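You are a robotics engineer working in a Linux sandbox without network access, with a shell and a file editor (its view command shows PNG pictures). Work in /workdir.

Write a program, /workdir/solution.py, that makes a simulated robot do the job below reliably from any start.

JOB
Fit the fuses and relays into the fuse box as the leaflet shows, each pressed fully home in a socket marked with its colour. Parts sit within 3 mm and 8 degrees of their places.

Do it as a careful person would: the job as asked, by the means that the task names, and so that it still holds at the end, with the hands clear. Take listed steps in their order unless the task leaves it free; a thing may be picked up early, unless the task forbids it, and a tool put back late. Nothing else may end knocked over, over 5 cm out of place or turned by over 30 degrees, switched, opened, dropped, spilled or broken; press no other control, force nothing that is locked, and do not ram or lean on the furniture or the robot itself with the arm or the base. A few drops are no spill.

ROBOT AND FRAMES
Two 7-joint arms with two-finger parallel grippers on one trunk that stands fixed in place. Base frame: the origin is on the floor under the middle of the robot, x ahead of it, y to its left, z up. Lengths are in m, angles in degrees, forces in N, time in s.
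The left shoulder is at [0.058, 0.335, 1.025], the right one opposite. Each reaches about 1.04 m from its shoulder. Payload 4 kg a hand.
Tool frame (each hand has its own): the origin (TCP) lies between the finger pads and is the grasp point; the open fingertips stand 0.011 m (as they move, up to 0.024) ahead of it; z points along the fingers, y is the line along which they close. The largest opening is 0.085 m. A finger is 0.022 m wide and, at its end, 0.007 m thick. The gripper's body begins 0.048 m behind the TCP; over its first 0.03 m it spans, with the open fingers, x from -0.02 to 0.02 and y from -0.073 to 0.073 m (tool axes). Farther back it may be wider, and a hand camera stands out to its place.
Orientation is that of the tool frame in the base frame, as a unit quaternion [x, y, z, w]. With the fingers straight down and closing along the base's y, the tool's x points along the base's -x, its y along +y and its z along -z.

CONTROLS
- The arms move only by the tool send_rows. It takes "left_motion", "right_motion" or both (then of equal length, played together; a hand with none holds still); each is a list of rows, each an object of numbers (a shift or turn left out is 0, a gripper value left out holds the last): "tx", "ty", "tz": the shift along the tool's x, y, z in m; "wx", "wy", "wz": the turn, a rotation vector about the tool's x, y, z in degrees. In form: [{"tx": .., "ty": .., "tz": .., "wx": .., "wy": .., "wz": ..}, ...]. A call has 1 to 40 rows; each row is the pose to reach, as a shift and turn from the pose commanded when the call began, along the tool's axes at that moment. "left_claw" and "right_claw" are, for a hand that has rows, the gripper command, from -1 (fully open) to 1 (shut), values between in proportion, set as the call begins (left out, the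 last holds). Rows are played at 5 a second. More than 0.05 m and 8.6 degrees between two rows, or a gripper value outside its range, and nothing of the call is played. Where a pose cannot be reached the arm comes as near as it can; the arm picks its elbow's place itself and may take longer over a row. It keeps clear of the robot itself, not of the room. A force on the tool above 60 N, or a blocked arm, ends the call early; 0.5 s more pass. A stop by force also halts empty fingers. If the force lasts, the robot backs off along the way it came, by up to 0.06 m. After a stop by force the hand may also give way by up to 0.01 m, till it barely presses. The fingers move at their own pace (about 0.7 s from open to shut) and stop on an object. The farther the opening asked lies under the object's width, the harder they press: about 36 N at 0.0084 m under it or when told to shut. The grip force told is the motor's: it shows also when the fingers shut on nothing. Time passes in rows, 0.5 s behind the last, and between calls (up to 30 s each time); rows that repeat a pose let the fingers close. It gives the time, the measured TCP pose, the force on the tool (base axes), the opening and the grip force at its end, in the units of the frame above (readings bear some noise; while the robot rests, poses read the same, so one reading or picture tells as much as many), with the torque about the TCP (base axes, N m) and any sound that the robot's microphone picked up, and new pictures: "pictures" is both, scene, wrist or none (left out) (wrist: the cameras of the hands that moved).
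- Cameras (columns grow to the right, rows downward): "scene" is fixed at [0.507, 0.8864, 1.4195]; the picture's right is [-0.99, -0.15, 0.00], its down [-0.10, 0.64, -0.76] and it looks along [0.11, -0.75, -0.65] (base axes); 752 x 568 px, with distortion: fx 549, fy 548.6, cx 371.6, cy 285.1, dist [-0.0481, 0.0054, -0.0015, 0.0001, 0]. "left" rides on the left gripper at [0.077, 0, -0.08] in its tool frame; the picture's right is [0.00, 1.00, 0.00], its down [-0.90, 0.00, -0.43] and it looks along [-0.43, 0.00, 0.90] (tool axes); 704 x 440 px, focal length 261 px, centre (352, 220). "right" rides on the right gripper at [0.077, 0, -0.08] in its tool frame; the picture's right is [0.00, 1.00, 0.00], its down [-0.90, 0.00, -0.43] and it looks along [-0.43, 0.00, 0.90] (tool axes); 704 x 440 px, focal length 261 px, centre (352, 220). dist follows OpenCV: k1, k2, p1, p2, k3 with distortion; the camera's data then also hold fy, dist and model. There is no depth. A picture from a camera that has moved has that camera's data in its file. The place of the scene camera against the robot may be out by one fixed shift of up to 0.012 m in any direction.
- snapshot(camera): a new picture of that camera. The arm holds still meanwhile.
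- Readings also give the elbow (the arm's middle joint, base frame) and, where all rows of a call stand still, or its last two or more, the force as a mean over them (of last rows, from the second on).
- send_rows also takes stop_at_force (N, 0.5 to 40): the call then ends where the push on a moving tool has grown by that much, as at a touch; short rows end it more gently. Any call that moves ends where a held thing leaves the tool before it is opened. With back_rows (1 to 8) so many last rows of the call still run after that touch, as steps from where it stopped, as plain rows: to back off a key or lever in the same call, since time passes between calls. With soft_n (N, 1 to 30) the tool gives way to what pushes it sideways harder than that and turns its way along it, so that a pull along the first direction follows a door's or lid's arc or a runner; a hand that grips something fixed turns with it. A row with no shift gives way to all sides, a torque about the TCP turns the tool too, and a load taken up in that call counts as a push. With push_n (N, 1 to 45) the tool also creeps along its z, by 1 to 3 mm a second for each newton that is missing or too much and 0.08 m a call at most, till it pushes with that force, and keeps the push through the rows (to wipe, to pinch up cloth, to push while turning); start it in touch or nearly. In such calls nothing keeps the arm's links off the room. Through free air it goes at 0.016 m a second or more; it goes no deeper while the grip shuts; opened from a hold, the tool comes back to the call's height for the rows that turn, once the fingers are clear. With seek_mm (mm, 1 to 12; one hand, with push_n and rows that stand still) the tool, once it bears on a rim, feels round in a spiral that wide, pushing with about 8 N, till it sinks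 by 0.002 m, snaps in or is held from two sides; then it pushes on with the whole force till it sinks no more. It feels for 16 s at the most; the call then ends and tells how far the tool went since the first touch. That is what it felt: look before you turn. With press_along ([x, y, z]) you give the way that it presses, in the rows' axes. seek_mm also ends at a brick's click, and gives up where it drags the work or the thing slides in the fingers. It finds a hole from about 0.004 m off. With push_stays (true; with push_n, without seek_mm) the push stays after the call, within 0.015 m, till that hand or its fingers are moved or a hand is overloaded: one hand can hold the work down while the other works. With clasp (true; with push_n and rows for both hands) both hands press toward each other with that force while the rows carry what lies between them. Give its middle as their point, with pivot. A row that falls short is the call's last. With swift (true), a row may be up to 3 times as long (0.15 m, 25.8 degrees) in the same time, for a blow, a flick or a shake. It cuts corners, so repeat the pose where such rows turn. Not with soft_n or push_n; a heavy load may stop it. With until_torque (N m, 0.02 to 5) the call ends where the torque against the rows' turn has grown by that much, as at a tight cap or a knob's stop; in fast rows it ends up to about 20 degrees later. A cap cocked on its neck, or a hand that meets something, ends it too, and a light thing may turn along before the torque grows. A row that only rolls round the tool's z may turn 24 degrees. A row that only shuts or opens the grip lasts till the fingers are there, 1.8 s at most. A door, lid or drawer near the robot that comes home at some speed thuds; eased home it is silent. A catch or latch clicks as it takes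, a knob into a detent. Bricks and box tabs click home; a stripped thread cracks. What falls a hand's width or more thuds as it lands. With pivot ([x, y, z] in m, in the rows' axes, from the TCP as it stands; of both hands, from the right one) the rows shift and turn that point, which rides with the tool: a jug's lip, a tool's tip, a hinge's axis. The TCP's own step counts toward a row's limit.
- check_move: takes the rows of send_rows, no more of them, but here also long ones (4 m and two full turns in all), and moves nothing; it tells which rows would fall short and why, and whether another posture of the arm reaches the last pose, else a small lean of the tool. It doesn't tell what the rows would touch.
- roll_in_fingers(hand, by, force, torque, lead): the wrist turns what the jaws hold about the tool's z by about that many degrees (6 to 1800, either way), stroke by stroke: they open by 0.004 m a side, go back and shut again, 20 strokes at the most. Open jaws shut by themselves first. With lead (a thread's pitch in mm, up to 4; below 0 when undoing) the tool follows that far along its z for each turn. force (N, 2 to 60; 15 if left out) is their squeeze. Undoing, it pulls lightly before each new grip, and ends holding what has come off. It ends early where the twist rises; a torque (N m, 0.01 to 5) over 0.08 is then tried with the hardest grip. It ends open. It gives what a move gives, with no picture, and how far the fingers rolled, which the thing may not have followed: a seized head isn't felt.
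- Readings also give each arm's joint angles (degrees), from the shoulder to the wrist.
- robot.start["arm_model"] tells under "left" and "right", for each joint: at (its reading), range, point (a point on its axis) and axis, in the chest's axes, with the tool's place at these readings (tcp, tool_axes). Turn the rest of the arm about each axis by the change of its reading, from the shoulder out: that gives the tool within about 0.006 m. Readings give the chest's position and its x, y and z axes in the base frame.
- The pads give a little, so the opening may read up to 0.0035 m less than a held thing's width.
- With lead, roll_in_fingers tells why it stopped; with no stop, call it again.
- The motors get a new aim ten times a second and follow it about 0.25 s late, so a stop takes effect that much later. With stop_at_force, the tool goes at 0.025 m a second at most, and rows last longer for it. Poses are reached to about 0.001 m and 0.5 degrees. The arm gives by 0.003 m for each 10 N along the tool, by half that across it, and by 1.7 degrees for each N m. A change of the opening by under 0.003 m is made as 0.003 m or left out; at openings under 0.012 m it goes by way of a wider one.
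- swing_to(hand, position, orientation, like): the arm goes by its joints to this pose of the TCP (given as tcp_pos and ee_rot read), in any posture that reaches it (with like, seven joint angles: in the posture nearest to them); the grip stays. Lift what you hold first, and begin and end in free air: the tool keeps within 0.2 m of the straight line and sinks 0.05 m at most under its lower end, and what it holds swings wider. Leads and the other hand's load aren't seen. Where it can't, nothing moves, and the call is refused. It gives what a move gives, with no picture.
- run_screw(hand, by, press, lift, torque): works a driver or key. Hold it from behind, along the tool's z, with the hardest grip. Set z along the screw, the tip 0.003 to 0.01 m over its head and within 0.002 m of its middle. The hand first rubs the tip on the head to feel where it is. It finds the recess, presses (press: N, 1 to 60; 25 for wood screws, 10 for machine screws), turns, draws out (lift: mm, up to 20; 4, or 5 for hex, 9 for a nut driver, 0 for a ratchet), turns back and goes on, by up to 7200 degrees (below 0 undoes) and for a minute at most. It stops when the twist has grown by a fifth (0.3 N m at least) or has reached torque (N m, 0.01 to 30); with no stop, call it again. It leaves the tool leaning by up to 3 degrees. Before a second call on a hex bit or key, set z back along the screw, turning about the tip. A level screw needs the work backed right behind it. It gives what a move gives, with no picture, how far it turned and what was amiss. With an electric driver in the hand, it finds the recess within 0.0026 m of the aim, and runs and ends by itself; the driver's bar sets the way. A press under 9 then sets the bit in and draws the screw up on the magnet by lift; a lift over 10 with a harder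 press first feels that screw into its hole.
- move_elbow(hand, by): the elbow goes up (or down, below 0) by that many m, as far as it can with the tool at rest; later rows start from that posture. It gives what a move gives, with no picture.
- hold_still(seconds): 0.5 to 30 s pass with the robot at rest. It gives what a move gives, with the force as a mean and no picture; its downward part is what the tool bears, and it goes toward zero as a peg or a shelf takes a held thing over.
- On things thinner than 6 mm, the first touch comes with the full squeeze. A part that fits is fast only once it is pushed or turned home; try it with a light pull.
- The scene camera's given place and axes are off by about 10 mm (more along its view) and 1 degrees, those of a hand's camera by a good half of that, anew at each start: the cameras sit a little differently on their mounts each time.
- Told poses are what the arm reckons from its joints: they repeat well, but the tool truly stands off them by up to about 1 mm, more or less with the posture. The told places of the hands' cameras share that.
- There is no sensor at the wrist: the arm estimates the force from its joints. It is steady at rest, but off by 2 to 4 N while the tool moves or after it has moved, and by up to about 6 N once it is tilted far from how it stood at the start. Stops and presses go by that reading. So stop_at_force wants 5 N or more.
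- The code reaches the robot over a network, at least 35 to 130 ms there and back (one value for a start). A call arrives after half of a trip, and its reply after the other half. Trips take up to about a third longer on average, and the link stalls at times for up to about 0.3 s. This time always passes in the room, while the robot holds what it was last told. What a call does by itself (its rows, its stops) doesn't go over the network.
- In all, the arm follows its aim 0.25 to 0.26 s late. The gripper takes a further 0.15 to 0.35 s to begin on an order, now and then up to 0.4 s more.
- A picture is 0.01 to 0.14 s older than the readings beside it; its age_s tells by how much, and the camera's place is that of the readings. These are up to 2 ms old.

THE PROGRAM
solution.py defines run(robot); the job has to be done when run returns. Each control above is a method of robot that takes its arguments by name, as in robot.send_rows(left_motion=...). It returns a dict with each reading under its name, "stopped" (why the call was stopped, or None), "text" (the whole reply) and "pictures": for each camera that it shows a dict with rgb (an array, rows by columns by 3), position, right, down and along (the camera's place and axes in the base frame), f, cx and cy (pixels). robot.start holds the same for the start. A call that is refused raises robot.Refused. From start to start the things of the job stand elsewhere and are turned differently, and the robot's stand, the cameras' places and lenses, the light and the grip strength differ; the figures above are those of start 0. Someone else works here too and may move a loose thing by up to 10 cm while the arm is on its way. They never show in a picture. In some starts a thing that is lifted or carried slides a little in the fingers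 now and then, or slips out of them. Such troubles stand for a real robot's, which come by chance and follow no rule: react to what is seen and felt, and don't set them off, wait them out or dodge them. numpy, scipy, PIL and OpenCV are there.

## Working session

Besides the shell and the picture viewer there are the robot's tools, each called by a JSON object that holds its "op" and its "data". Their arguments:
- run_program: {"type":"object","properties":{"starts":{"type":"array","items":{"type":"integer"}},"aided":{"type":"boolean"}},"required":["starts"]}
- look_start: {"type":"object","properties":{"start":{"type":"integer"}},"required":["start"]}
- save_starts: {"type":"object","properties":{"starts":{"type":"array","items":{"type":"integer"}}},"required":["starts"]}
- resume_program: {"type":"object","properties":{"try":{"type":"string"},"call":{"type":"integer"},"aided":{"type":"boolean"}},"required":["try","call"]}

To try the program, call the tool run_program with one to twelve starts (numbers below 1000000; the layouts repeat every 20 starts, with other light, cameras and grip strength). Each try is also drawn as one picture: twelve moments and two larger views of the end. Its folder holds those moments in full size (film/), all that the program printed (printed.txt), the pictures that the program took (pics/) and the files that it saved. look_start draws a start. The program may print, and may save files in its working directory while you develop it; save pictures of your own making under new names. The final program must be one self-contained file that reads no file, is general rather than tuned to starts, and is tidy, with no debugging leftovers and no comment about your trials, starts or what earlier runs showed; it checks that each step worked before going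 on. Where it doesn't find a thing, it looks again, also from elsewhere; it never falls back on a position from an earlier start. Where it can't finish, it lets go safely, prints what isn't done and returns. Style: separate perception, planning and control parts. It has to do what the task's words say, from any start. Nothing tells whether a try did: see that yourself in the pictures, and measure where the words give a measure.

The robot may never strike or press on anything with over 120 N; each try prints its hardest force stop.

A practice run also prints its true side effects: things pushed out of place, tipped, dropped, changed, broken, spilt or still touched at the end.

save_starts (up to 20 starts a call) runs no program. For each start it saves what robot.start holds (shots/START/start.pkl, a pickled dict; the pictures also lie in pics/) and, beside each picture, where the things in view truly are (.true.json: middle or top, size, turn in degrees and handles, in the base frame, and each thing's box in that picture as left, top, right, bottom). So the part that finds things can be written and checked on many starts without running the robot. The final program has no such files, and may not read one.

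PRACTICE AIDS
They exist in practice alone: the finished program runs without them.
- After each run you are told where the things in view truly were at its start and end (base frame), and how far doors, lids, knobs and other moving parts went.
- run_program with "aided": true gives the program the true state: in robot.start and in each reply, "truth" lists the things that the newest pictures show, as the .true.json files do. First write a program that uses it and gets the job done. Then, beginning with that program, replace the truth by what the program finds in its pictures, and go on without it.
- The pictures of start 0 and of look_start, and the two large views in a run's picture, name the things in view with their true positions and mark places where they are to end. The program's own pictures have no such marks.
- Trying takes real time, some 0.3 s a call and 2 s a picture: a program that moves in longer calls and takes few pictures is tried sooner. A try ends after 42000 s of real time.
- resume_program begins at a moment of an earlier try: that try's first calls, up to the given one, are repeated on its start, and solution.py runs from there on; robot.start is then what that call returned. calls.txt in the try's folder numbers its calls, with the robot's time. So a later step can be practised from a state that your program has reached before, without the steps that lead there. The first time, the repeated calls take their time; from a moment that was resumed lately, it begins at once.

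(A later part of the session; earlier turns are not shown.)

```bash
cd /workdir && cat dev/src/c_parts.py
```

```text
# ======================================================================================
# Perception: the parts
# ======================================================================================

class Shape:
    """The edges of a kind of part, to be matched with pictures in many poses at once.

    Upright blades mirror the dark box and cannot be seen, so they may be left out.
    """

    def __init__(self, kind, blades):
        self.kind, half, axes, edges = kind, kind.half, np.eye(3), []
        for a, b, c in ((0, 1, 2), (1, 2, 0), (2, 0, 1)):
            for sb, sc in itertools.product((1, -1), repeat=2):
                middle, way = sb * half[b] * axes[b] + sc * half[c] * axes[c], half[a] * axes[a]
                edges.append((middle - way, middle + way, b + 3 * (sb < 0), c + 3 * (sc < 0)))
        for plate in blades + kind.nubs:
            low, high = np.array(plate.low), np.array(plate.high)
            thin = np.argmin(high - low)
            low[thin] = high[thin] = (low[thin] + high[thin]) / 2
            root_a, tip_a, tip_b, root_b = low, [high[0], *low[1:]], high, [low[0], *high[1:]]
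            sides = [(root_a, tip_a), (root_b, tip_b)] if plate in blades else []
            edges += [(np.array(start), np.array(end), 6, 7) for start, end in [(tip_a, tip_b), *sides]]
        rows, spacing = [], np.linalg.norm(half) / 3.6
        for start, end, *faces in edges:
            length = np.linalg.norm(end - start)
            count = max(2, round(length / spacing))
            rows += [(start + share * (end - start), (end - start) / length, faces, length / count / MM)
                     for share in np.linspace(0.5, count - 0.5, count) / count * 0.9 + 0.05]
        self.points, self.ways, self.faces, self.lengths = (np.array(column) for column in zip(*rows))
        self.on_blades = self.faces[:, 0] == 6
        self.normals = np.vstack([axes, -axes])
        self.narrow = np.tile([2 * np.delete(half, a).min() for a in range(3)], 2)

    def facing(self, eyes):
        """For eyes in the part's frame: the narrow side of each face as an angle, below zero for back faces."""
        sights = eyes[:, None] - self.normals * self.kind.half
        return (sights * self.normals).sum(-1) / (sights ** 2).sum(-1) * self.narrow

    def project(self, frames, view):
        """Points (box frame), pixels, directions across the edges, and the edge length that each point shows."""
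        eyes = apply(inverse(frames), view.camera[None, :3, 3])[:, 0]
        shown = np.hstack([self.facing(eyes) * view.focal > 2, np.tile([True, False], (len(frames), 1))])
        weight = np.array([0.0, 1.0, 0.5])[shown[:, self.faces].sum(-1)] * self.lengths
        ray = self.points[self.on_blades] - eyes[:, None]
        ends = (np.array([-1, 1])[:, None, None, None] * self.kind.half - eyes[:, None]) / (ray + 1e-12)
        weight[:, self.on_blades] *= ends.min(0).max(-1) > np.minimum(ends.max(0).min(-1), 1)
        points = apply(frames, self.points)
        pixels = view.project(points)
        along = view.project(apply(frames, self.points + MM * self.ways)) - pixels
        depth = np.maximum(view.depth_of(points), MM)
        weight *= np.minimum(np.linalg.norm(along, axis=-1) * depth / view.focal / MM, 1)
        weight *= view.shows(pixels, depth)
        return points, pixels, unit(along)[..., ::-1] * [-1, 1], weight

    def rough_scores(self, frames, shifts, views):
        """A score with a wide basin for each pose and shift: how well the pictures' edges line up with the model's."""
        total = np.zeros((len(frames), len(shifts)))
        for view in views:
            _, pixels, across, weight = self.project(frames, view)
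            moves = np.float32(view.project(frames[0, :3, 3] + shifts) - view.project(frames[0, :3, 3]))
            which, point = np.nonzero(weight > 0)
            u, v = across[which, point].T
            grain = sample(view.grain, np.float32(pixels[which, point])[:, None] + moves)
            doubled = np.float32(np.stack([u * u - v * v, 2 * u * v], 1) * weight[which, point, None])
            np.add.at(total, which, (grain @ doubled[..., None])[..., 0])
        return total

    def match(self, frames, view, reach):
        """For each edge point: how far the nearest colour edge lies across it, and how clear that edge is."""
        points, pixels, across, weight = self.project(frames, view)
        used = weight > 0
        steps = np.arange(-reach - 1.25, reach + 1.3, 0.5)
        lines, along = pixels[used][:, None] + steps[:, None] * across[used][:, None], across[used][:, ::-1] * [-1, 1]
        profile = sample(view.colour, lines + 0.8 * along[:, None]) + sample(view.colour, lines - 0.8 * along[:, None])
        rise, steps = np.linalg.norm(profile[:, 3:] - profile[:, :-3], axis=-1) / 2, steps[1:-2] + 0.25
        tops = np.pad((rise[:, 1:-1] >= rise[:, :-2]) & (rise[:, 1:-1] >= rise[:, 2:]), ((0, 0), (1, 1)))
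        clear = tops * rise ** 2 / (rise ** 2 + 14 ** 2)
        ranking = clear * rise ** 0.25 * np.exp(-0.5 * (steps / reach) ** 2)
        offsets, clarity = np.zeros((2,) + weight.shape)
        offsets[used] = peak(ranking, rise, steps)[0]
        clarity[used] = np.take_along_axis(clear, ranking.argmax(1)[:, None], 1)[:, 0]
        return points, across, weight, offsets, clarity

    def refine(self, frames, views, doubt, reaches=(4, 3, 2, 1.5), axes=np.eye(3)):
        """Poses moved onto the edges. doubt: how far each may be off, as shifts and turns along the axes."""
        guess, frames = frames, frames.copy()
        spread = np.kron(np.eye(2), axes) / np.asarray(doubt)[..., None, :]
        prior = spread @ np.swapaxes(spread, -1, -2)
        for reach in reaches:
            slopes, wanted, trust = [], [], []
            for view in views:
                points, across, weight, offsets, clarity = self.match(frames, view, reach)
                local = (points - view.camera[:3, 3]) @ view.camera[:3, :3]
                depth = np.maximum(local[..., 2:], MM)
                slope = np.concatenate([across, -(across * local[..., :2]).sum(-1, keepdims=True) / depth], -1)
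                slope = (slope * view.focal / depth) @ view.camera[:3, :3].T
                slopes.append(np.concatenate([slope, np.cross(points - frames[:, None, :3, 3], slope)], -1))
                wanted.append(offsets)
                trust.append(weight / self.lengths.max() * clarity)
            slopes, wanted, trust = (np.concatenate(each, 1) for each in (slopes, wanted, trust))
            drift = np.hstack([frames[:, :3, 3] - guess[:, :3, 3],
                               turn_of(frames[:, :3, :3] @ guess[:, :3, :3].transpose(0, 2, 1))])[..., None]
            move = np.zeros((len(frames), 6, 1))
            for _ in range(4):
                left = wanted - (slopes @ move)[..., 0]
                weighed = slopes.transpose(0, 2, 1) * (trust / (1 + (3 * left / reach) ** 2))[:, None]
                move = np.linalg.solve(weighed @ slopes + prior, weighed @ wanted[..., None] - prior @ drift)
            frames = pose(turn(move[:, 3:, 0]) @ frames[:, :3, :3], frames[:, :3, 3] + move[:, :3, 0])
        return frames

    def scores(self, frames, views):
        """Edge length (mm, per view) that the pictures confirm, less what they deny; and the share confirmed."""
        confirmed, shown = np.zeros((2, len(frames)))
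        for view in views:
            _, _, weight, offsets, clarity = self.match(frames, view, 2)
            confirmed += (weight * clarity * np.exp(-0.5 * (offsets / 0.9) ** 2)).sum(1)
            shown += weight.sum(1)
        return (confirmed - 0.4 * shown) / len(views), confirmed / (shown + 12)

    def face_pixels(self, frame, view):
        """Pixels spread over each face of the body that the view shows well."""
        shown = self.facing(apply(inverse(frame), view.camera[None, :3, 3]))[0] * view.focal > 4
        grid = np.array(list(itertools.product(np.linspace(-0.65, 0.65, 4), repeat=2)))
        faces = [np.insert(grid, i % 3, 1 - 2 * (i // 3), axis=1) * self.kind.half for i in np.flatnonzero(shown)]
        return [view.project(points[view.sees(points)]) for points in (apply(frame, face) for face in faces)]


SHAPES = {kind: Shape(kind, kind.blades) for kind in KINDS}
BODIES = {kind: Shape(kind, ()) for kind in KINDS}
LOOSE = np.array([6 * MM] * 3 + [0.3] * 3)
LEVEL = np.array([6 * MM, 6 * MM, 0.15 * MM, 0.005, 0.005, 0.3])
HELD = np.array([2 * MM, 0.5 * MM, 2 * MM, 0.005, 0.02, 0.005])
SWUNG = np.array([2 * MM, 0.5 * MM, 2 * MM, 0.005, 0.08, 0.005])
SEATED = np.array([0.2 * MM, 0.2 * MM, 2 * MM, 0.01, 0.01, 0.01])


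def tones(rgb):
    """Lightness and two colour differences, all little changed by shade."""
    r, g, b = np.moveaxis(rgb, -1, 0)
    total = r + g + b + 90
    return np.stack([0.4 * np.log(total), 2.4 * (r - g) / total, 2.4 * ((r + g) / 2 - b) / total], -1)


def oddity(view):
    """How much each pixel of a view from above differs from both its row and its column, from 0 to 1.

    Rails, rims, grain and table edges all run along one of the two, so little but the parts is left.
    """
    image, free = tones(cv2.GaussianBlur(view.colour, (0, 0), 1.0))[::2, ::2], view.free[::2, ::2]
    step, taps = round(0.95 / (view.camera[2, 3] - FLOOR_Z)), 8
    (height, width), pad = free.shape, step * taps
    wide = np.pad(np.where(free[..., None] > 0, image, np.nan), ((pad, pad), (pad, pad), (0, 0)), constant_values=np.nan)
    differences = []
    for down, right in ((0, step), (step, 0)):
        line = np.sort(np.stack([wide[pad + k * down:][:height, pad + k * right:][:, :width]
                                 for k in range(-taps, taps + 1)], -1), -1)
        median = np.take_along_axis(line, np.isfinite(line).sum(-1, keepdims=True) // 2, -1)[..., 0]
        differences.append(np.linalg.norm(image - median, axis=-1))
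    odd = cv2.resize(np.float32(np.nan_to_num(np.minimum(*differences))), view.free.shape[::-1])
    return odd / (odd + 0.07) * view.free * (view.depth > 1) * ~view.silhouette(FITTINGS, margin=2)


def ground_z(points):
    on_tray = ((points[..., :2] > TRAY.low[:2]) & (points[..., :2] < TRAY.high[:2])).all(-1)
    on_box = ((points[..., :2] > HOUSING.low[:2]) & (points[..., :2] < HOUSING.high[:2])).all(-1)
    return np.where(on_box, 0.0, np.where(on_tray, FLOOR_Z, TABLE_Z))


def rest_height(kind, rot):
    """How high the middle of a part so turned lies over its lowest point."""
    return -(rot[..., 2, :] @ np.vstack([kind.body.corners, kind.plug.corners]).T).min(-1)


def attitudes(kind):
    """How a part may lie: flat, on its blades, on its head, leaning, on its side."""
    pitches = (0, 90, -90) if kind is RELAY else (0, 90, -90, -45)
    return [about([0, 1, 0], pitch) for pitch in pitches] + ([] if kind is RELAY else [about([1, 0, 0], 90)])


def levelled(kind, frames):
    """The nearest poses that rest squarely on the ground."""
    tops = np.argmax(np.abs(frames[:, 2, :3]), 1)
    ups = frames[np.arange(len(frames)), :3, tops]
    ups = ups * np.sign(ups[:, 2:])
    rot = turn(unit(np.cross(ups, UP)) * np.arccos(np.clip(ups[:, 2:], -1, 1))) @ frames[:, :3, :3]
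    return pose(rot, np.column_stack([frames[:, :2, 3], ground_z(frames[:, :3, 3]) + rest_height(kind, rot)]))


def settle(kind, frames, views, reaches=(3, 2, 1.5)):
    """The best of the poses after fitting, with its scores; one that rests squarely is preferred."""
    shape = SHAPES[kind]
    loose = shape.refine(frames, views, LOOSE, reaches)
    frames = np.concatenate([shape.refine(levelled(kind, np.concatenate([frames, loose])), views, LEVEL, reaches), loose])
    scores, shares = shape.scores(frames, views)
    lowest = frames[:, 2, 3] - rest_height(kind, frames[:, :3, :3]) - TABLE_Z
    scores[-len(loose):] -= 0.12 * np.abs(scores[-len(loose):]) + 2 + np.maximum(-lowest[-len(loose):] / MM - 2, 0) * 5
    cores = apply(frames, 0.5 * kind.body.corners)
    buried = (HOUSING.holds(cores) | PLATE.holds(cores)).any(1)
    scores, shares = scores - 14 * np.maximum(frames[:, 2, 0], 0) - 100 * buried, shares * ~buried
    best = scores.argmax()
    square = levelled(kind, frames[best, None])[0]
    distance, angle = gap_between(frames[best], square)
    return square if distance < 2.5 * MM and angle < 6 else frames[best], scores[best], shares[best]


def fit_part(kind, spot, views, guess=None):
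    """The pose in which a part of this kind near the spot best explains the views, with its scores."""
    step = min(3 * np.mean([np.linalg.norm(view.camera[:3, 3] - spot) / view.focal for view in views]), 2.8 * MM)
    shape, steps = SHAPES[kind], round(0.78 * (kind.tip if guess is None else SMALL.tip) / step)
    shifts = np.array(list(itertools.product(range(-steps, steps + 1), range(-steps, steps + 1), [0]))) * step
    lyings = [pose(rot, [*spot[:2], ground_z(spot) + rest_height(kind, rot)]) for rot in attitudes(kind)]
    chosen = [] if guess is None else [guess[None]]
    for lying in lyings + ([] if guess is None else [guess]):
        span = 360 if abs(lying[2, 0]) < 0.9 else 360 / kind.turns
        frames = pose(about(UP, np.arange(0, span, 15.0)) @ lying[:3, :3], lying[:3, 3])
        rough = shape.rough_scores(frames, shifts, views)
        turns = np.argsort(-rough.max(1))[:5 if lying is lyings[0] else 2]
        chosen.append(shifted(frames[turns], shifts[rough[turns].argmax(1)]))
    frames = shape.refine(np.concatenate(chosen), views, LOOSE * [1, 1, 0.3, 0.3, 0.3, 1], (4, 3, 2))
    best = frames[np.argsort(-shape.scores(frames, views)[0])[:2]]
    flips = [np.eye(3), about(UP, 180)] + ([about(axis, s) for axis in (UP, [0, 1, 0]) for s in (90, -90)]
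                                           if kind is RELAY else [])
    frames = (best[:, None] @ pose(np.array(flips))).reshape(-1, 4, 4)
    return settle(kind, frames if guess is None else np.concatenate([frames, guess[None]]), views)


def chroma(values):
    """Colours as complex numbers: hue as their angle, saturation as their size."""
    r, g, b = np.moveaxis(values, -1, 0)
    return (r - (g + b) / 2 + 0.866j * (g - b)) / (values.max(-1) + 12)


def paint(kind, frame, views):
    """The chroma of the body. Glare and overexposure only ever bleach, so the most saturated pixels tell the most."""
    found = []
    for view in views:
        inside = cv2.erode(np.uint8(view.silhouette([kind.body], frame)), np.ones((3, 3), np.uint8)) * view.free > 0
        values = view.colour[inside & (view.depth > view.depth_of(frame[:3, 3]))]
        values = chroma(values[(values.max(1) < 243) & (values.max(1) > 30)] / view.white)
        if len(values) > 12:
            found.append(values[np.abs(values) >= np.percentile(np.abs(values), 50)])
    means = sorted((np.median(some.real) + 1j * np.median(some.imag) for some in found), key=abs)
    return np.mean(means[-2:]) if means else 0j


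PAINTS = {SMALL: {"red": (2, 0.7), "tan": (35, 0.41), "yellow": (50, 0.59), "green": (132, 0.53), "blue": (-147, 0.6)},
          LARGE: {"red": (2, 0.76), "orange": (24, 0.72), "blue": (-142, 0.65)},
          RELAY: {"purple": (-101, 0.51), "yellow": (44, 0.74), "green": (133, 0.53), "grey": (0, 0.0)}}

BRASS_HUE = 45


def colour_cost(kind, colour, seen):
    """How unlike the named colour the seen paint is; about 1 is ordinary."""
    hue, saturation = PAINTS[kind][colour]
    if not saturation:
        return (abs(seen) / 0.15) ** 2
    return (np.degrees(np.angle(seen * np.exp(-1j * np.radians(hue)))) / 12) ** 2 + ((abs(seen) - saturation) / 0.17) ** 2


def likeness(kind, frame, views, odd):
    """How much the faces look like those of a part: evenly coloured and unlike the ground."""
    faces = [(view, pixels) for view in views for pixels in SHAPES[kind].face_pixels(frame, view) if len(pixels) > 7]
    if not faces:
        return 0.0
    colours = [sample(view.colour, pixels) for view, pixels in faces]
    even = np.mean([np.mean(np.linalg.norm(each - np.median(each, 0), axis=1) < 25) for each in colours])
    return min(even / 0.7, 1) * min(np.mean([sample(odd[view], pixels).mean() for view, pixels in faces]) / 0.5, 1)


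def nearest_views(spot, views, count=4):
    around = spot + 0.008 * np.array([[1, 1, 0], [1, -1, 0], [-1, 1, 0], [-1, -1, 0]])
    showing = [view for view in views if view.sees(around).sum() >= 3]
    return sorted(showing, key=lambda view: np.linalg.norm(view.camera[:3, 3] - spot))[:count]


def exposure(kind, frame, views):
    """1 for a part that the views show well, less for one that is mostly hidden from them."""
    return min(np.mean([view.sees(apply(frame, kind.body.corners)).mean() for view in views]) / 0.5, 1)


def distinct(finds):
    """Of parts with their scores, the best that do not overlap."""
    kept = []
    for _, part in sorted(finds, key=lambda find: -find[0]):
        if not any(map(part.overlaps, kept)):
            kept.append(part)
    return kept


def find_around_box(views, area, tries):
    """Fits a part at each spot of the area that stands out in the views from above, the most striking first."""
    xs, ys = (np.arange(low, high, 2 * MM) for low, high in zip(area.low[:2], area.high[:2]))
    grid = np.stack(np.meshgrid(xs, ys, [0.0], indexing="ij"), -1)[:, :, 0]
    grid[..., 2] = ground_z(grid)
    layers = [(grid + 0.005 * UP, 2.2), (grid + 0.018 * UP, 4.5)]
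    odd = {view: oddity(view) for view in views}
    left = {view: image.copy() for view, image in odd.items()}
    pixels = [{view: np.float32(view.project(points)) for view in views} for points, _ in layers]
    counts = [sum(sample(view.free, layer[view]) for view in views) for layer in pixels]
    spent, parts, stale = np.zeros(grid.shape[:2], bool), [], True
    for _ in range(tries):
        if stale:
            maps = np.array([cv2.GaussianBlur(sum(sample(left[view], layer[view]) for view in views) / (count + 0.3),
                                              (0, 0), size) * (1 + size / 10)
                             for layer, count, (_, size) in zip(pixels, counts, layers)])
        level, i, j = np.unravel_index(np.argmax(maps * ~spent), maps.shape)
        spot, stale = layers[level][0][i, j], False
        if maps[level, i, j] < 0.3:
            break
        spent |= np.linalg.norm(grid[..., :2] - spot[:2], axis=-1) < 0.011
        some = nearest_views(spot, views)
        if len(some) < 2:
            continue
        fits = [(kind, *fit_part(kind, spot, some)) for kind in KINDS]
        dbg("seed", spot=spot, strength=maps[level, i, j], fits=[(f[2], f[3]) for f in fits], views=len(some))
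        for kind, frame, score, share in fits:
            quality = share * (0.6 + 0.4 * likeness(kind, frame, some, odd)) * exposure(kind, frame, some)
            if quality > 0.45 and WORK_AREA.holds(frame[:3, 3]):
                parts.append((score * quality, Part(kind, frame, quality, paint(kind, frame, some))))
            if quality > 0.58 and score == max(fit[2] for fit in fits):
                stale = True
                for view in views:
                    left[view][view.silhouette([kind.body, kind.plug], frame, 3)] = 0
    return distinct(parts)


def strangeness(view, sockets):
    """For each pixel: 1 where something shows that does not belong on the box, -1 where nothing does, 0 in doubt."""
    box, tints = view.depth < 1, chroma(view.colour / view.white)
    bright = np.clip((view.light - 1.4 * np.median(view.light[box]) - 25) / 40, 0, 1)
    coloured = np.clip((np.abs(tints) - 0.12) / 0.15, 0, 1)
    strange = np.where(box, 2 * np.maximum(bright, coloured) - 1, coloured - 0.3)
    for socket in sockets:
        hue = PAINTS[socket.kind][socket.colour][0]
        for block, own in zip(socket.bright_blocks, (hue, hue if socket.filled else BRASS_HUE)):
            there = view.silhouette([block], margin=2)
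            foreign = coloured[there] * ((tints[there] * np.exp(-1j * np.radians(own))).real < 0.6 * np.abs(tints[there]))
            strange[there] = np.minimum(strange[there], foreign)
    return np.float32(strange)


class Hull:
    """The space over the box, in cells: near 1 where all views show something strange, below 0 where one does not."""

    CELL = 1.5 * MM
    LOW = np.array(OVER_BOX.low) - 0.015 * UP

    def __init__(self, views, sockets):
        axes = (np.arange(low, high, self.CELL, dtype=np.float32) for low, high in zip(self.LOW, OVER_BOX.high))
        points = np.stack(np.meshgrid(*axes, indexing="ij"), -1)
        votes, counts = np.zeros((2,) + points.shape[:3], np.float32)
        for view in (view for view in views if (view.depth < 1).any()):
            pixels = view.project(points)
            shown, strange = view.shows(pixels, view.depth_of(points)), sample(strangeness(view, sockets), pixels)
            votes += shown * np.where(strange < 0, 3 * strange, strange)
            counts += shown * np.maximum(np.abs(strange), 0.3)
        self.cells = np.maximum(votes / (counts + 1), -1)
        for block in [HOUSING, *box_blocks(sockets)]:
            low, high = np.maximum(self.index(np.array([block.low, block.high])), 0)
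            self.cells[low[0] + 1:high[0], low[1] + 1:high[1], low[2]:high[2]] = -1

    def index(self, points):
        return np.int32(np.round((points - self.LOW) / self.CELL))

    def at(self, points):
        return self.cells[tuple(np.moveaxis(np.clip(self.index(points), 0, np.subtract(self.cells.shape, 1)), -1, 0))]

    def peaks(self, count):
        """The middles of the densest lumps."""
        density, found = gaussian_filter(np.maximum(self.cells, -0.1), 2), []
        while len(found) < count and density.max() > 0.15:
            index = np.unravel_index(density.argmax(), density.shape)
            found.append(self.LOW + self.CELL * np.array(index))
            density[tuple(slice(max(i - 9, 0), i + 10) for i in index)] = 0
        return found

    def fill(self, kind, frames):
        """How well parts in these poses fill the hull without reaching into the box."""
        grid = np.array(list(itertools.product(*(np.linspace(-0.85, 0.85, count) for count in (3, 4, 2)))))
        tips = apply(frames, kind.plug.corners)
        return self.at(apply(frames, grid * kind.half)).mean(-1) - 0.5 * (tips[..., 2] < -MM).mean(-1)

    def poses(self, kind, spot, count):
        """The poses near the spot in which a part fills the hull best, each turned differently."""
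        leans = [about(UP, way) @ about([1, 0, 0], lean) for lean in range(0, 91, 18)
                 for way in np.linspace(0, 360, round(18 * np.sin(np.radians(lean))) + 2)[1:]]
        rots = (np.array(leans)[:, None] @ about(UP, np.arange(0, 360, 22.5))).reshape(-1, 3, 3)
        frames = pose(rots, spot)
        for step in np.array([0.45, 0.25, 0.12]) * kind.half[1]:
            moved = shifted(frames[:, None], step * np.array(list(itertools.product((-1, 0, 1), repeat=3))))
            fills = self.fill(kind, moved)
            frames = moved[np.arange(len(moved)), fills.argmax(1)][np.argsort(-fills.max(1))[:max(len(moved) // 3, count)]]
        return frames[:count]


def find_on_box(views, sockets):
    """Finds parts that have fallen on the box, however they lie there.

    Faces as dark as the box leave holes in the hull, so a clear match of the edges makes up for those.
    """
    hull, finds = Hull(views, sockets), []
    kinds = [kind for kind in KINDS if any(socket.kind is kind and not socket.filled for socket in sockets)]
    for spot, kind in itertools.product(hull.peaks(3), kinds):
        some, shape = nearest_views(spot + 0.005 * UP, views, 6), SHAPES[kind]
        if len(some) < 2:
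            continue
        frames = np.concatenate([hull.poses(kind, spot, 50), fit_part(kind, spot, some)[0][None]])
        frames = shape.refine(frames, some, LOOSE / 2, (3, 2, 2, 1.5))
        (scores, shares), fills = shape.scores(frames, some), hull.fill(kind, frames)
        fills = np.where(shares > 0.62, np.maximum(fills, 0.3), fills)
        worths = scores + 5 * kind.half[1] / MM * fills
        best = worths.argmax()
        dbg("onbox", spot=spot, kind=kind.name, frame=frames[best], score=scores[best], share=shares[best], fill=fills[best])
        if fills[best] > 0.1 and shares[best] > 0.4:
            quality = shares[best] + 0.2 * fills[best]
            finds.append((worths[best], Part(kind, frames[best], quality, paint(kind, frames[best], some))))
    return distinct(finds)


def name_parts(finds, sockets):
    """The finds that best make up the parts for the open sockets, each given its colour."""
    wanted = [socket for socket in sockets if not socket.filled]
    costs = np.full((len(wanted), len(finds) + len(wanted)), 30.0)
    for (i, socket), (j, find) in itertools.product(enumerate(wanted), enumerate(finds)):
        fits = find.kind is socket.kind
        costs[i, j] = colour_cost(find.kind, socket.colour, find.paint) + 50 * (0.8 - find.quality) if fits else 99
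    parts = []
    for i, j in zip(*linear_sum_assignment(costs)):
        if j < len(finds):
            finds[j].colour = wanted[i].colour
            parts.append(finds[j])
    return parts


def relocate(part, views):
    """Where close views show the part lying near its last place, or None if they do not show it there."""
    kind = part.kind
    if part.is_on_box:
        frames = SHAPES[kind].refine(part.frame[None], views, LOOSE / 6, (2, 1.5))
        frame, share = frames[0], SHAPES[kind].scores(frames, views)[1][0] + 0.2
    else:
        frame, _, share = fit_part(kind, part.place, views, part.frame)
    dbg("hover", kind=kind.name, colour=part.colour, old=part.frame, frame=frame, share=share,
        moved=np.multiply(gap_between(min(frame @ kind.symmetries, key=lambda twin: gap_between(twin, part.frame)[1]), part.frame), [1e3, 1]), paint=paint(kind, frame, views))
    if share < 0.45 or colour_cost(kind, part.colour, paint(kind, frame, views)) > 25:
        return None
    return kind.twin_near(frame, part.frame)


def locate_held(kind, guess, tool, opening, views):
    """The pose of a part between the pads and the share of its edges that confirm it.

    The pads fix its sides, but it may have slid between them, or swung by enough to show.
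    """
    pads, links = finger_solids(opening)
    for view in views:
        view.unhide()
        side = apply(inverse(tool), view.camera[None, :3, 3])[0, 1]
        if abs(side) > opening / 2:
            view.hide([solid for solid in pads + links if solid.corners[:, 1].mean() * side > 0], tool, 2)
    shape, axes, steps = BODIES[kind], tool[:3, :3], np.linspace(-7.5 * MM, 7.5 * MM, 11)
    shifts = np.array(list(itertools.product(steps, [0.0], steps))) @ axes.T
    swings = np.array([0, 0, 7, -7, 15, -15, 25, -25])
    frames = pose(about(axes[:, 1], swings) @ guess[:3, :3], guess[:3, 3])
    frames[1:] = shifted(frames[1:], shifts[shape.rough_scores(frames[1:], shifts, views).argmax(1)])
    frames = shape.refine(frames, views, np.where(swings[:, None] == 0, HELD, SWUNG), (3, 2, 1.5, 1.5), axes)
    scores, shares = shape.scores(frames, views)
    slid, swung = np.array([gap_between(guess, frame) for frame in frames]).T
    dbg("held", scores=scores, shares=shares, slid=slid, swung=swung)
    telling = (swings == 0) | (np.radians(swung) * np.hypot(*kind.half[::2]) > 1.6 * MM)
    worths = scores / kind.half[1] * MM - 0.3 * (swings != 0) - (slid / 0.01) ** 2
    best = np.argmax(np.where(telling, worths, -np.inf))
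    return frames[best], shares[best]


def locate_seated(socket, views):
    """How high over its seat the views show a part standing in the socket, and the share of its edges that confirm it."""
    shape = BODIES[socket.kind]
    frames = shifted(socket.seat, np.arange(0, socket.kind.blade_length, 1.5 * MM)[:, None] * UP)
    frames = shape.refine(frames, views, SEATED, (2, 1.5))
    scores, shares = shape.scores(frames, views)
    return frames[scores.argmax(), 2, 3] - socket.seat[2, 3], shares[scores.argmax()]
```

```bash
cd /workdir && cat dev/src/g_job.py
```

```text
# ======================================================================================
# Control: the job
# ======================================================================================

SURVEY_SPOTS = np.array([(0.09, 0.06), (-0.14, 0.04), (-0.14, 0.19), (0.06, 0.22), (0.06, 0.37), (-0.14, 0.35),
                         (-0.14, 0.51), (0.04, 0.51)])
AIM_GAP = 4 * MM
RIM_GAP = 1.5 * MM
AIM_OFFSETS = MM * np.array([(-0.4, 0, 0), (-0.4, 1.2, 0), (-0.4, -1.2, 0), (0.6, 0, 0)])


class Job:
    """Holds what is known of the box and the loose parts, and works through the sockets."""

    def __init__(self, robot):
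        first_guess = pose(place=[-0.68, 0.0, -0.78])
        self.arms = [Arm(robot, hand, first_guess) for hand in HANDS]
        self.arms[0].other, self.arms[1].other = self.arms[::-1]
        self.sockets = leaflet_sockets()
        self.parts = []
        self.in_hand = None
        self.failed_picks = []
        self.unsure_of = []
        self.doubted_places = []
        self.surveys = 0
        self.searches = 0
        self.box_known = False
        self.hitched = False

    def terrain(self, without=None):
        terrain = Terrain().with_parts(part for part in self.parts if part is not without)
        terrain.add(self.standing)
        return terrain

    @property
    def standing(self):
        """What stands on the box and may hide its labels."""
        return box_blocks(self.sockets)

    @property
    def open_sockets(self):
        return [socket for socket in self.sockets if not socket.filled]

    # ---- finding things

    def get_bearings(self):
        self.parts, self.unsure_of = [], []
        self.find_box(self.arms[0])
        for arm in self.arms:
            self.calibrate(arm)
        self.survey()
        self.box_known = True

    def find_box(self, arm):
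        """Looks along the table until the box is found, and takes its frame for both arms."""
        for y in (0.0, 0.25, -0.25, 0.1, -0.1):
            arm.travel(looking_at(np.array([-0.04, y, 0]), tool_axes(0, 25), 0.3), self.terrain(), FULL_OPENING)
            view = arm.look()
            box, score = search_box(view, np.arange(-0.05, 0.051, 0.0125), np.arange(-30, 31, 3))
            view.camera = inverse(box) @ view.camera
            found = fit_to_labels(view, self.standing, trust=0.01)
            dbg("find_box", box=box, score=score, found=found is not None)
            if found:
                for each in self.arms:
                    each.move_box(box)
                return
        raise Hitch("the fuse box was not found")

    def calibrate(self, arm):
        """Views the labels from several sides to learn where the arm's camera really sits."""
        sights = []
        for heading, tilt, distance in ((0, 25, 0.19), (20, 25, 0.17), (0, 42, 0.19), (-40, 8, 0.17), (-70, 25, 0.19),
                                        (-70, 52, 0.19)):
            goal = looking_at(np.array([-0.02, 0.0, 0]), tool_axes(heading * arm.side, tilt), distance)
            if not arm.can_reach(goal):
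                continue
            arm.travel(goal, self.terrain(), FULL_OPENING)
            view = arm.look()
            box, score = search_box(view, np.arange(-0.03, 0.031, 0.0075), (-2, 0, 2))
            view.camera = inverse(box) @ view.camera
            edges = fit_to_labels(view, self.standing, trust=0.01)
            dbg("calib", box=box, score=score, n_edges=edges and len(edges.points), hand=arm.hand)
            if edges:
                sights.append(arm.sight(edges))
        if len(sights) < 4:
            raise Hitch("the labels were not seen well enough")
        arm.learn(sights, arm.opening)
        arm.mask_margin = 3

    def survey(self):
        """Looks over the whole work area from above, each time from other places."""
        shift = 0.03 * about(UP, 137.5 * self.surveys)[:2, 0] * (self.surveys > 0)
        stations = [(arm, spot) for arm in self.arms for spot in SURVEY_SPOTS * [1, arm.side] + shift]
        self.renew_parts(WORK_AREA, stations, 0.235, 45)

    def survey_near(self, place, reach=0.125, count=5):
        """Looks closely at the surroundings of a place, each time from other sides."""
        spots = place[:2] + 0.07 * about(UP, 137.5 * self.surveys + np.arange(count) * 360 / count)[:, :2, 0]
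        arm = min(self.arms, key=lambda each: np.linalg.norm(each.rest[:3, 3] - place))
        area = Block(tuple(np.maximum(place - [reach, reach, 1], WORK_AREA.low)),
                     tuple(np.minimum(place + [reach, reach, 1], WORK_AREA.high)))
        self.renew_parts(area, [(arm, np.minimum(spot, [0.09, 1])) for spot in spots], 0.18, 20)

    def search(self):
        """Looks for missing parts, by turns on the box and everywhere."""
        self.searches += 1
        if self.searches % 2:
            self.survey_near(np.zeros(3), 0.2, 8)
        else:
            self.survey()

    def renew_parts(self, area, stations, height, tries):
        """Takes a view from above at each station (an arm and a spot) and renews the parts known in the area."""
        views, terrain = [], self.terrain()
        self.surveys += 1
        for arm, spot in stations:
            goal = clear_of(terrain, looking_at(np.array([*spot, FLOOR_Z]), tool_axes(0, 25), height))
            if arm.can_reach(goal):
                arm.travel(goal, terrain, 0.004)
                views.append(self.view_of_parts(arm))
                dbg("survey", hand=arm.hand, camera=views[-1].camera)
        finds = find_around_box(views, area, tries) + find_on_box(views, self.sockets) if views else []
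        finds = [find for find in finds if area.holds(find.place, 0.02)]
        for find in finds:
            find.quality -= 0.08 * self.doubts_about(find)
        kept = [part for part in self.parts if not area.holds(part.place, -0.01) or len(nearest_views(part.place, views)) < 2]
        self.parts = name_parts(kept + [find for find in finds if not any(map(find.overlaps, kept))], self.sockets)
        dbg("parts", parts=[(p.kind.name, p.frame, p.quality, p.paint, p.colour) for p in self.parts], area=(area.low, area.high), filled=[s.filled for s in self.sockets])

    def doubts_about(self, part):
        return sum(np.linalg.norm(part.place - place) < 0.015 for place in self.doubted_places)

    def doubt(self, part):
        """Forgets a part so that it is looked for anew: at first near its place, and if that does not help, everywhere."""
        self.parts.remove(part)
        self.doubted_places.append(part.place)
        if self.doubts_about(part) < 3:
            self.unsure_of.append(part.place)

    def view_of_parts(self, arm):
        view = arm.look()
        view.block([HOUSING, *self.standing])
        return view

    # ---- taking, laying down and drawing out

    def approach(self, plan):
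        """Looks at the part closely from two places and hovers over it. Tells whether the plan still holds for it."""
        arm, part, terrain = plan.arm, plan.part, self.terrain()
        hover, opening, views = withdrawn(plan.pick, HOVER), plan.opening if plan.width else 0.04, []
        for goals in ([side_step(arm, hover, terrain), hover, plan.pick], [hover, plan.pick]):
            arm.travel(goals[0], terrain, opening, goals[1:])
            views.append(self.view_of_parts(arm))
        frame = relocate(part, views)
        if frame is None:
            self.doubt(part)
            raise Hitch(f"the {part} is not where it was seen")
        distance, angle = gap_between(frame, part.frame)
        plan.pick, part.frame = frame @ inverse(part.frame) @ plan.pick, frame
        return distance < 3 * MM and angle < 6 and pad_lift(plan, plan.pick, self.terrain(part)) < 2.6 * MM

    def lower(self, plan):
        """Brings the fingers down round the part. Gives the pose that the arm was sent to."""
        arm = plan.arm
        goal = raised(plan.pick, min(pad_lift(plan, plan.pick, self.terrain(plan.part)), plan.spare_depth))
        arm.glide(withdrawn(goal, HOVER / 2 + plan.part.kind.half[2]), opening=plan.opening)
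        if abs(arm.opening - plan.opening) > 1.5 * MM:
            arm.set_fingers(plan.opening)
        arm.glide(goal, 5 * MM, stop_at_force=10)
        dbg("lowered", off=(arm.pose - goal)[:3, 3] * 1e3, force=arm.force)
        if gap_between(arm.pose, goal)[0] > 2.5 * MM:
            raise Hitch(f"the fingers met something beside the {plan.part}")
        return goal

    def take(self, plan):
        """Takes hold of the part and lifts it. The full squeeze comes only once it is off the ground."""
        arm, part = plan.arm, plan.part
        self.unsure_of.append(part.place)
        aim = self.lower(plan)
        arm.set_fingers(plan.least_width - 2 * MM)
        dbg("shut", opening=arm.opening, width=plan.width)
        miss = pose(place=(inverse(plan.pick) @ arm.pose)[:3, 3] * [1, 0, 1])
        plan.pick, plan.put, plan.grip = plan.pick @ miss, plan.put @ miss, plan.grip @ miss
        if not plan.least_width < arm.opening < plan.width + 2 * MM or not arm.tug(aim):
            arm.set_fingers(plan.opening)
            self.unsure_of.pop()
            self.doubt(part)
            raise Hitch(f"the {part} could not be taken as planned")
        arm.load = apply(inverse(plan.grip), skin([part.kind.body, part.kind.plug], 8 * MM))
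        self.in_hand = plan
        self.parts.remove(part)
        arm.glide(raised(arm.pose, HOVER), opening=0.0)
        self.check_hold()
        self.unsure_of.pop()

    def check_hold(self):
        if self.in_hand.arm.opening < self.in_hand.least_width:
            raise Hitch(f"the {self.in_hand.part} slipped out of the fingers")

    def let_go(self, spread):
        arm = self.in_hand.arm
        arm.set_fingers(arm.opening + spread)
        arm.load, self.in_hand = NO_POINTS, None
        arm.glide(raised(arm.pose, HOVER))

    def lay(self, put):
        """Sets the held part down with the tool at that pose."""
        plan = self.in_hand
        arm, part, put = plan.arm, plan.part, raised(put, pad_lift(plan, put, self.terrain()))
        arm.travel(raised(put, HOVER), self.terrain(), then=[put])
        self.check_hold()
        arm.glide(raised(put, 0.02))
        arm.glide(put, 4 * MM, stop_at_force=6)
        dbg("laid", off=(arm.pose - put)[:3, 3] * 1e3, force=arm.force, opening=arm.opening)
        part.frame = levelled(part.kind, (arm.pose @ inverse(plan.grip))[None])[0]
        self.parts.append(part)
        self.let_go(plan.opening - plan.width)

    def drag(self, plan):
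        arm, stroke = plan.arm, STROKE * unit((plan.put[:3, 2]) * [1, 1, 0])
        self.unsure_of.append(plan.part.place)
        self.lower(plan)
        pressed = raised(plan.pick, -2 * MM)
        arm.send([pressed, *straight_path(pressed, shifted(pressed, stroke), 3 * MM)], stop_at_force=20)
        dbg("dragged", off=(arm.pose - plan.pick)[:3, 3] * 1e3, force=arm.force)
        arm.glide(raised(arm.pose, HOVER))
        self.survey_near(self.unsure_of.pop(), 0.06)

    # ---- fitting

    def post_watcher(self, holder, kind, frame):
        """Brings the other hand's camera to where it sees the held part, if there is such a place."""
        watcher, terrain = holder.other, self.terrain()
        watcher.raise_elbow(beyond=50)
        goals = watch_poses(watcher, holder, kind, frame, self.standing, terrain)[:8]
        if not any(watcher.try_routes(goal[None], terrain.widened(BERTH), FULL_OPENING) for goal in goals):
            dbg("note", text="NOWATCH")

    def box_views(self, *arms):
        """Each arm's view, placed by the box's labels where it shows them. This also keeps the calibration up to date."""
        views, placed = [arm.look() for arm in arms], False
        for arm, view in zip(arms, views):
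            guess = view.camera
            edges = fit_to_labels(view, self.standing, (5, 3, 2, 1.5))
            dbg("box_view", hand=arm.hand, guess=guess, camera=view.camera, edges=edges and len(edges.points), back=int(arm is arms[0]))
            if edges:
                arm.calibration.allow_for_creep(0.3 * MM)
                arm.learn([arm.sight(edges)])
                placed = True
        if not placed:
            self.box_known = False
            raise Hitch("the box's labels were not seen")
        return views

    def see_held(self, socket):
        """The held part's pose as the cameras see it now, relative to its seat in the socket."""
        plan = self.in_hand
        arm = plan.arm
        self.check_hold()
        views = self.box_views(arm, arm.other)
        tool = views[0].camera @ inverse(arm.mount)
        frame, share = locate_held(socket.kind, tool @ inverse(plan.grip), tool, arm.opening, views)
        dbg("aim", kind=socket.kind.name, guess=tool @ inverse(plan.grip), frame=frame, share=share, tool=tool, told=arm.pose, hand=arm.hand, opening=arm.opening)
        if share < 0.3:
            raise Hitch(f"the {plan.part} is not seen between the fingers")
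        plan.grip = inverse(frame) @ tool
        return socket.kind.twin_near(socket.seat, frame), frame

    def insert(self, arm, put, blades):
        """Feels the blades into the slot and pushes. Gives the push, which tells how that went."""
        for _ in range(2):
            arm.glide(raised(put, blades + RIM_GAP))
        with Push(arm) as push:
            push.deeper(RIM_GAP + 5.5 * MM)
            if push.aim is not None and push.sunk < RIM_GAP + 2.2 * MM:
                push.deeper(1.5 * MM, sway=3 * MM)
            if push.sunk > RIM_GAP + 0.6 * MM:
                push.home(RIM_GAP + blades + 3 * MM, lead_in=RIM_GAP + 1.7 * MM)
        return push

    def plug_in(self, socket):
        """Aims and pushes until the held part snaps home (True) or at least sticks in the socket (False)."""
        plan = self.in_hand
        arm, blades = plan.arm, socket.kind.blade_length
        for offset in AIM_OFFSETS:
            seat, frame = self.see_held(socket)
            put = shifted(seat @ inverse(frame) @ arm.pose, offset)
            distance, angle = gap_between(put, plan.put)
            if angle > 16 or (distance > 3 * MM or angle > 4) and not has_room(put, socket.kind, self.terrain()):
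                raise Hitch(f"the {plan.part} has moved too far in the fingers")
            push = self.insert(arm, put, blades)
            snapped = push.snapped
            dbg("inserted", socket=str(socket), entered=snapped, snapped=snapped, miss=(arm.pose - put)[:3, 3] * 1e3, lean=lean(put), opening=arm.opening)
            if snapped or not arm.tug():
                return snapped
            if arm.glide(raised(put, blades + 2 * AIM_GAP), 4 * MM, stop_at_force=7):
                return False
            if push.hardest > 30:
                break
        raise Hitch(f"the {plan.part} did not go into its socket")

    def fit(self, socket):
        """Brings the held part to its socket, plugs it in, and looks whether it is home."""
        plan = self.in_hand
        arm, blades = plan.arm, socket.kind.blade_length
        arm.travel(raised(plan.put, blades + HOVER), self.terrain(), then=[plan.put])
        self.check_hold()
        arm.glide(raised(plan.put, blades + 2 * AIM_GAP))
        self.post_watcher(arm, socket.kind, arm.pose @ inverse(plan.grip))
        snapped = self.plug_in(socket)
        socket.filled = True
        self.let_go(RELEASE)
        height, share = locate_seated(socket, self.box_views(arm, arm.other))
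        dbg("seated", result=(height, share))
        socket.done = snapped and (height < 3 * MM or share < 0.45)

    def press(self, socket):
        """Presses the part that stands in the socket home with the shut fingers."""
        (arm, tool), blades = plan_press(socket, self.arms), socket.kind.blade_length
        arm.travel(raised(tool, blades + 0.02), self.terrain(), 0.0, [tool])
        arm.glide(raised(tool, blades))
        with Push(arm) as push:
            push.home(blades + 3 * MM)
        snapped, height = push.snapped or arm.heard_snap, arm.pose[2, 3] - tool[2, 3]
        dbg("pressed", socket=str(socket), snapped=snapped, miss=(arm.pose - tool)[:3, 3] * 1e3)
        if not snapped and -2 * MM < height < blades - 2 * MM:
            arm.lean_on(45)
            snapped, height = arm.heard_snap, arm.pose[2, 3] - tool[2, 3]
            dbg("pressed", socket=str(socket), snapped=snapped, miss=(arm.pose - tool)[:3, 3] * 1e3)
        arm.glide(raised(arm.pose, 2 * HOVER))
        socket.filled = socket.done = snapped or abs(height) < 2 * MM
        if not socket.done:
            self.unsure_of.append(socket.seat[:3, 3])
            raise Hitch(f"the {socket} is not home")

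    # ---- choosing and recovering

    def best(self, plans):
        """The best of the plans that can be approached from above and does not repeat a pick that has failed."""
        def is_sound(plan):
            gaps = (gap_between(plan.pick, failed) for failed in self.failed_picks)
            return (all(distance > 5 * MM or angle > 10 for distance, angle in gaps)
                    and plan.arm.can_reach(raised(np.array([plan.pick, plan.put]), HEADROOM)))
        return next(filter(is_sound, ranked(plans)), None)

    def parts_for(self, socket):
        return [part for part in self.parts if part.kind is socket.kind and part.colour == socket.colour]

    def socket_for(self, part):
        return next(socket for socket in self.open_sockets if part in self.parts_for(socket))

    def carry_out(self, plan, socket=None):
        """Fits the part into the socket, or else moves it. The pick counts as failed unless all goes well."""
        dbg("plan", what="fit" if socket else "move" if plan.width else "drag", part=str(plan.part), hand=plan.arm.hand, pick=plan.pick, put=plan.put, merit=plan.merit)
        self.failed_picks.append(plan.pick)
        if not self.approach(plan):
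            self.failed_picks.pop()
        elif socket:
            self.take(plan)
            self.fit(socket)
            self.failed_picks.clear()
        elif plan.width:
            self.take(plan)
            self.lay(plan.put)
        else:
            self.drag(plan)

    def rearrange(self, parts):
        """Lays one of the parts down on a better spot, or draws it into the open. Tells whether there was a way."""
        plan = self.best(plan for part in parts for plan in
                         plan_moves(part, self.socket_for(part), self.terrain(part), self.arms, self.failed_picks))
        plan = plan or self.best(plan for part in parts for plan in plan_drags(part, self.terrain(part), self.arms))
        if plan:
            self.carry_out(plan)
        return plan is not None

    def advance(self, socket):
        """Fits the socket's part, or does one thing toward that. What has fallen on the box comes first."""
        parts, fallen = self.parts_for(socket), [part for part in self.parts if part.is_on_box]
        parts = [part for part in parts if part in fallen] or parts
        if not socket.filled and parts and parts[0].stands_in(socket):
            self.parts.remove(parts[0])
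            socket.filled = True
        if socket.filled:
            self.press(socket)
        elif not parts:
            self.search()
        elif not self.rearrange([part for part in fallen if part not in parts]):
            self.fetch(parts, socket)

    def fetch(self, parts, socket):
        """Fits one of the parts into the socket, or else moves it or what is in its way."""
        self.searches = 0
        plan = self.best(plan for part in parts for plan in plan_fits(part, socket, self.terrain(part), self.arms))
        if plan:
            self.carry_out(plan, socket)
        elif not self.rearrange(parts):
            near = [other for other in self.parts
                    if any(0 < np.linalg.norm(other.place - part.place) < 0.07 for part in parts)]
            if not self.rearrange(near):
                self.failed_picks.clear()
                self.doubt(parts[0])
                raise Hitch(f"there is no way to take the {parts[0]}")

    def free_hands(self):
        """Lifts the hands clear, lays down what is held and notes where a part may have fallen."""
        plan = self.in_hand
        for arm in self.arms:
            if arm.pose[2, 3] < 0.08:
                arm.glide(withdrawn(arm.pose, HOVER))
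        if plan and plan.arm.opening < plan.least_width:
            self.unsure_of.append(plan.arm.pose[:3, 3])
            plan.arm.load, self.in_hand = NO_POINTS, None
        elif plan:
            self.lay(raised(plan.pick, 1.5 * MM))
            self.unsure_of.append(plan.part.place)

    def recover(self):
        """Puts hands and knowledge in order again after a hitch."""
        self.free_hands()
        if not self.box_known:
            self.get_bearings()
        while self.unsure_of:
            self.survey_near(self.unsure_of.pop())
        for _ in range(2):
            if len(self.parts) < len(self.open_sockets):
                self.search()
        self.hitched = False

    def persist(self, step, is_done, attempts):
        """Repeats a step until it is done, recovering from each hitch."""
        for _ in range(attempts):
            if is_done():
                break
            try:
                if self.hitched:
                    self.recover()
                if not is_done():
                    step()
            except Hitch as hitch:
                print(f"trying again: {hitch}")
                dbg("hitch", why=str(hitch))
                self.hitched = True

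    def do(self):
        def behind():
            return [part for part in self.parts if BEHIND_BOX.holds(part.place)]

        self.persist(self.get_bearings, lambda: self.box_known, 3)
        if self.box_known:
            self.persist(lambda: self.rearrange(behind()), lambda: not behind(), 4 * len(behind()))
            for socket in 2 * self.sockets:
                self.searches = 0
                self.persist(lambda: self.advance(socket), lambda: socket.done or self.searches > 3, 20)
        self.persist(self.free_hands, lambda: not self.in_hand, 3)
        for arm in self.arms:
            self.persist(lambda: arm.travel(arm.rest, self.terrain()), lambda: arm.is_at_rest, 2)
        for socket in self.sockets:
            if not socket.done:
                print(f"not done: {socket}")


def run(robot):
    Job(robot).do()
```

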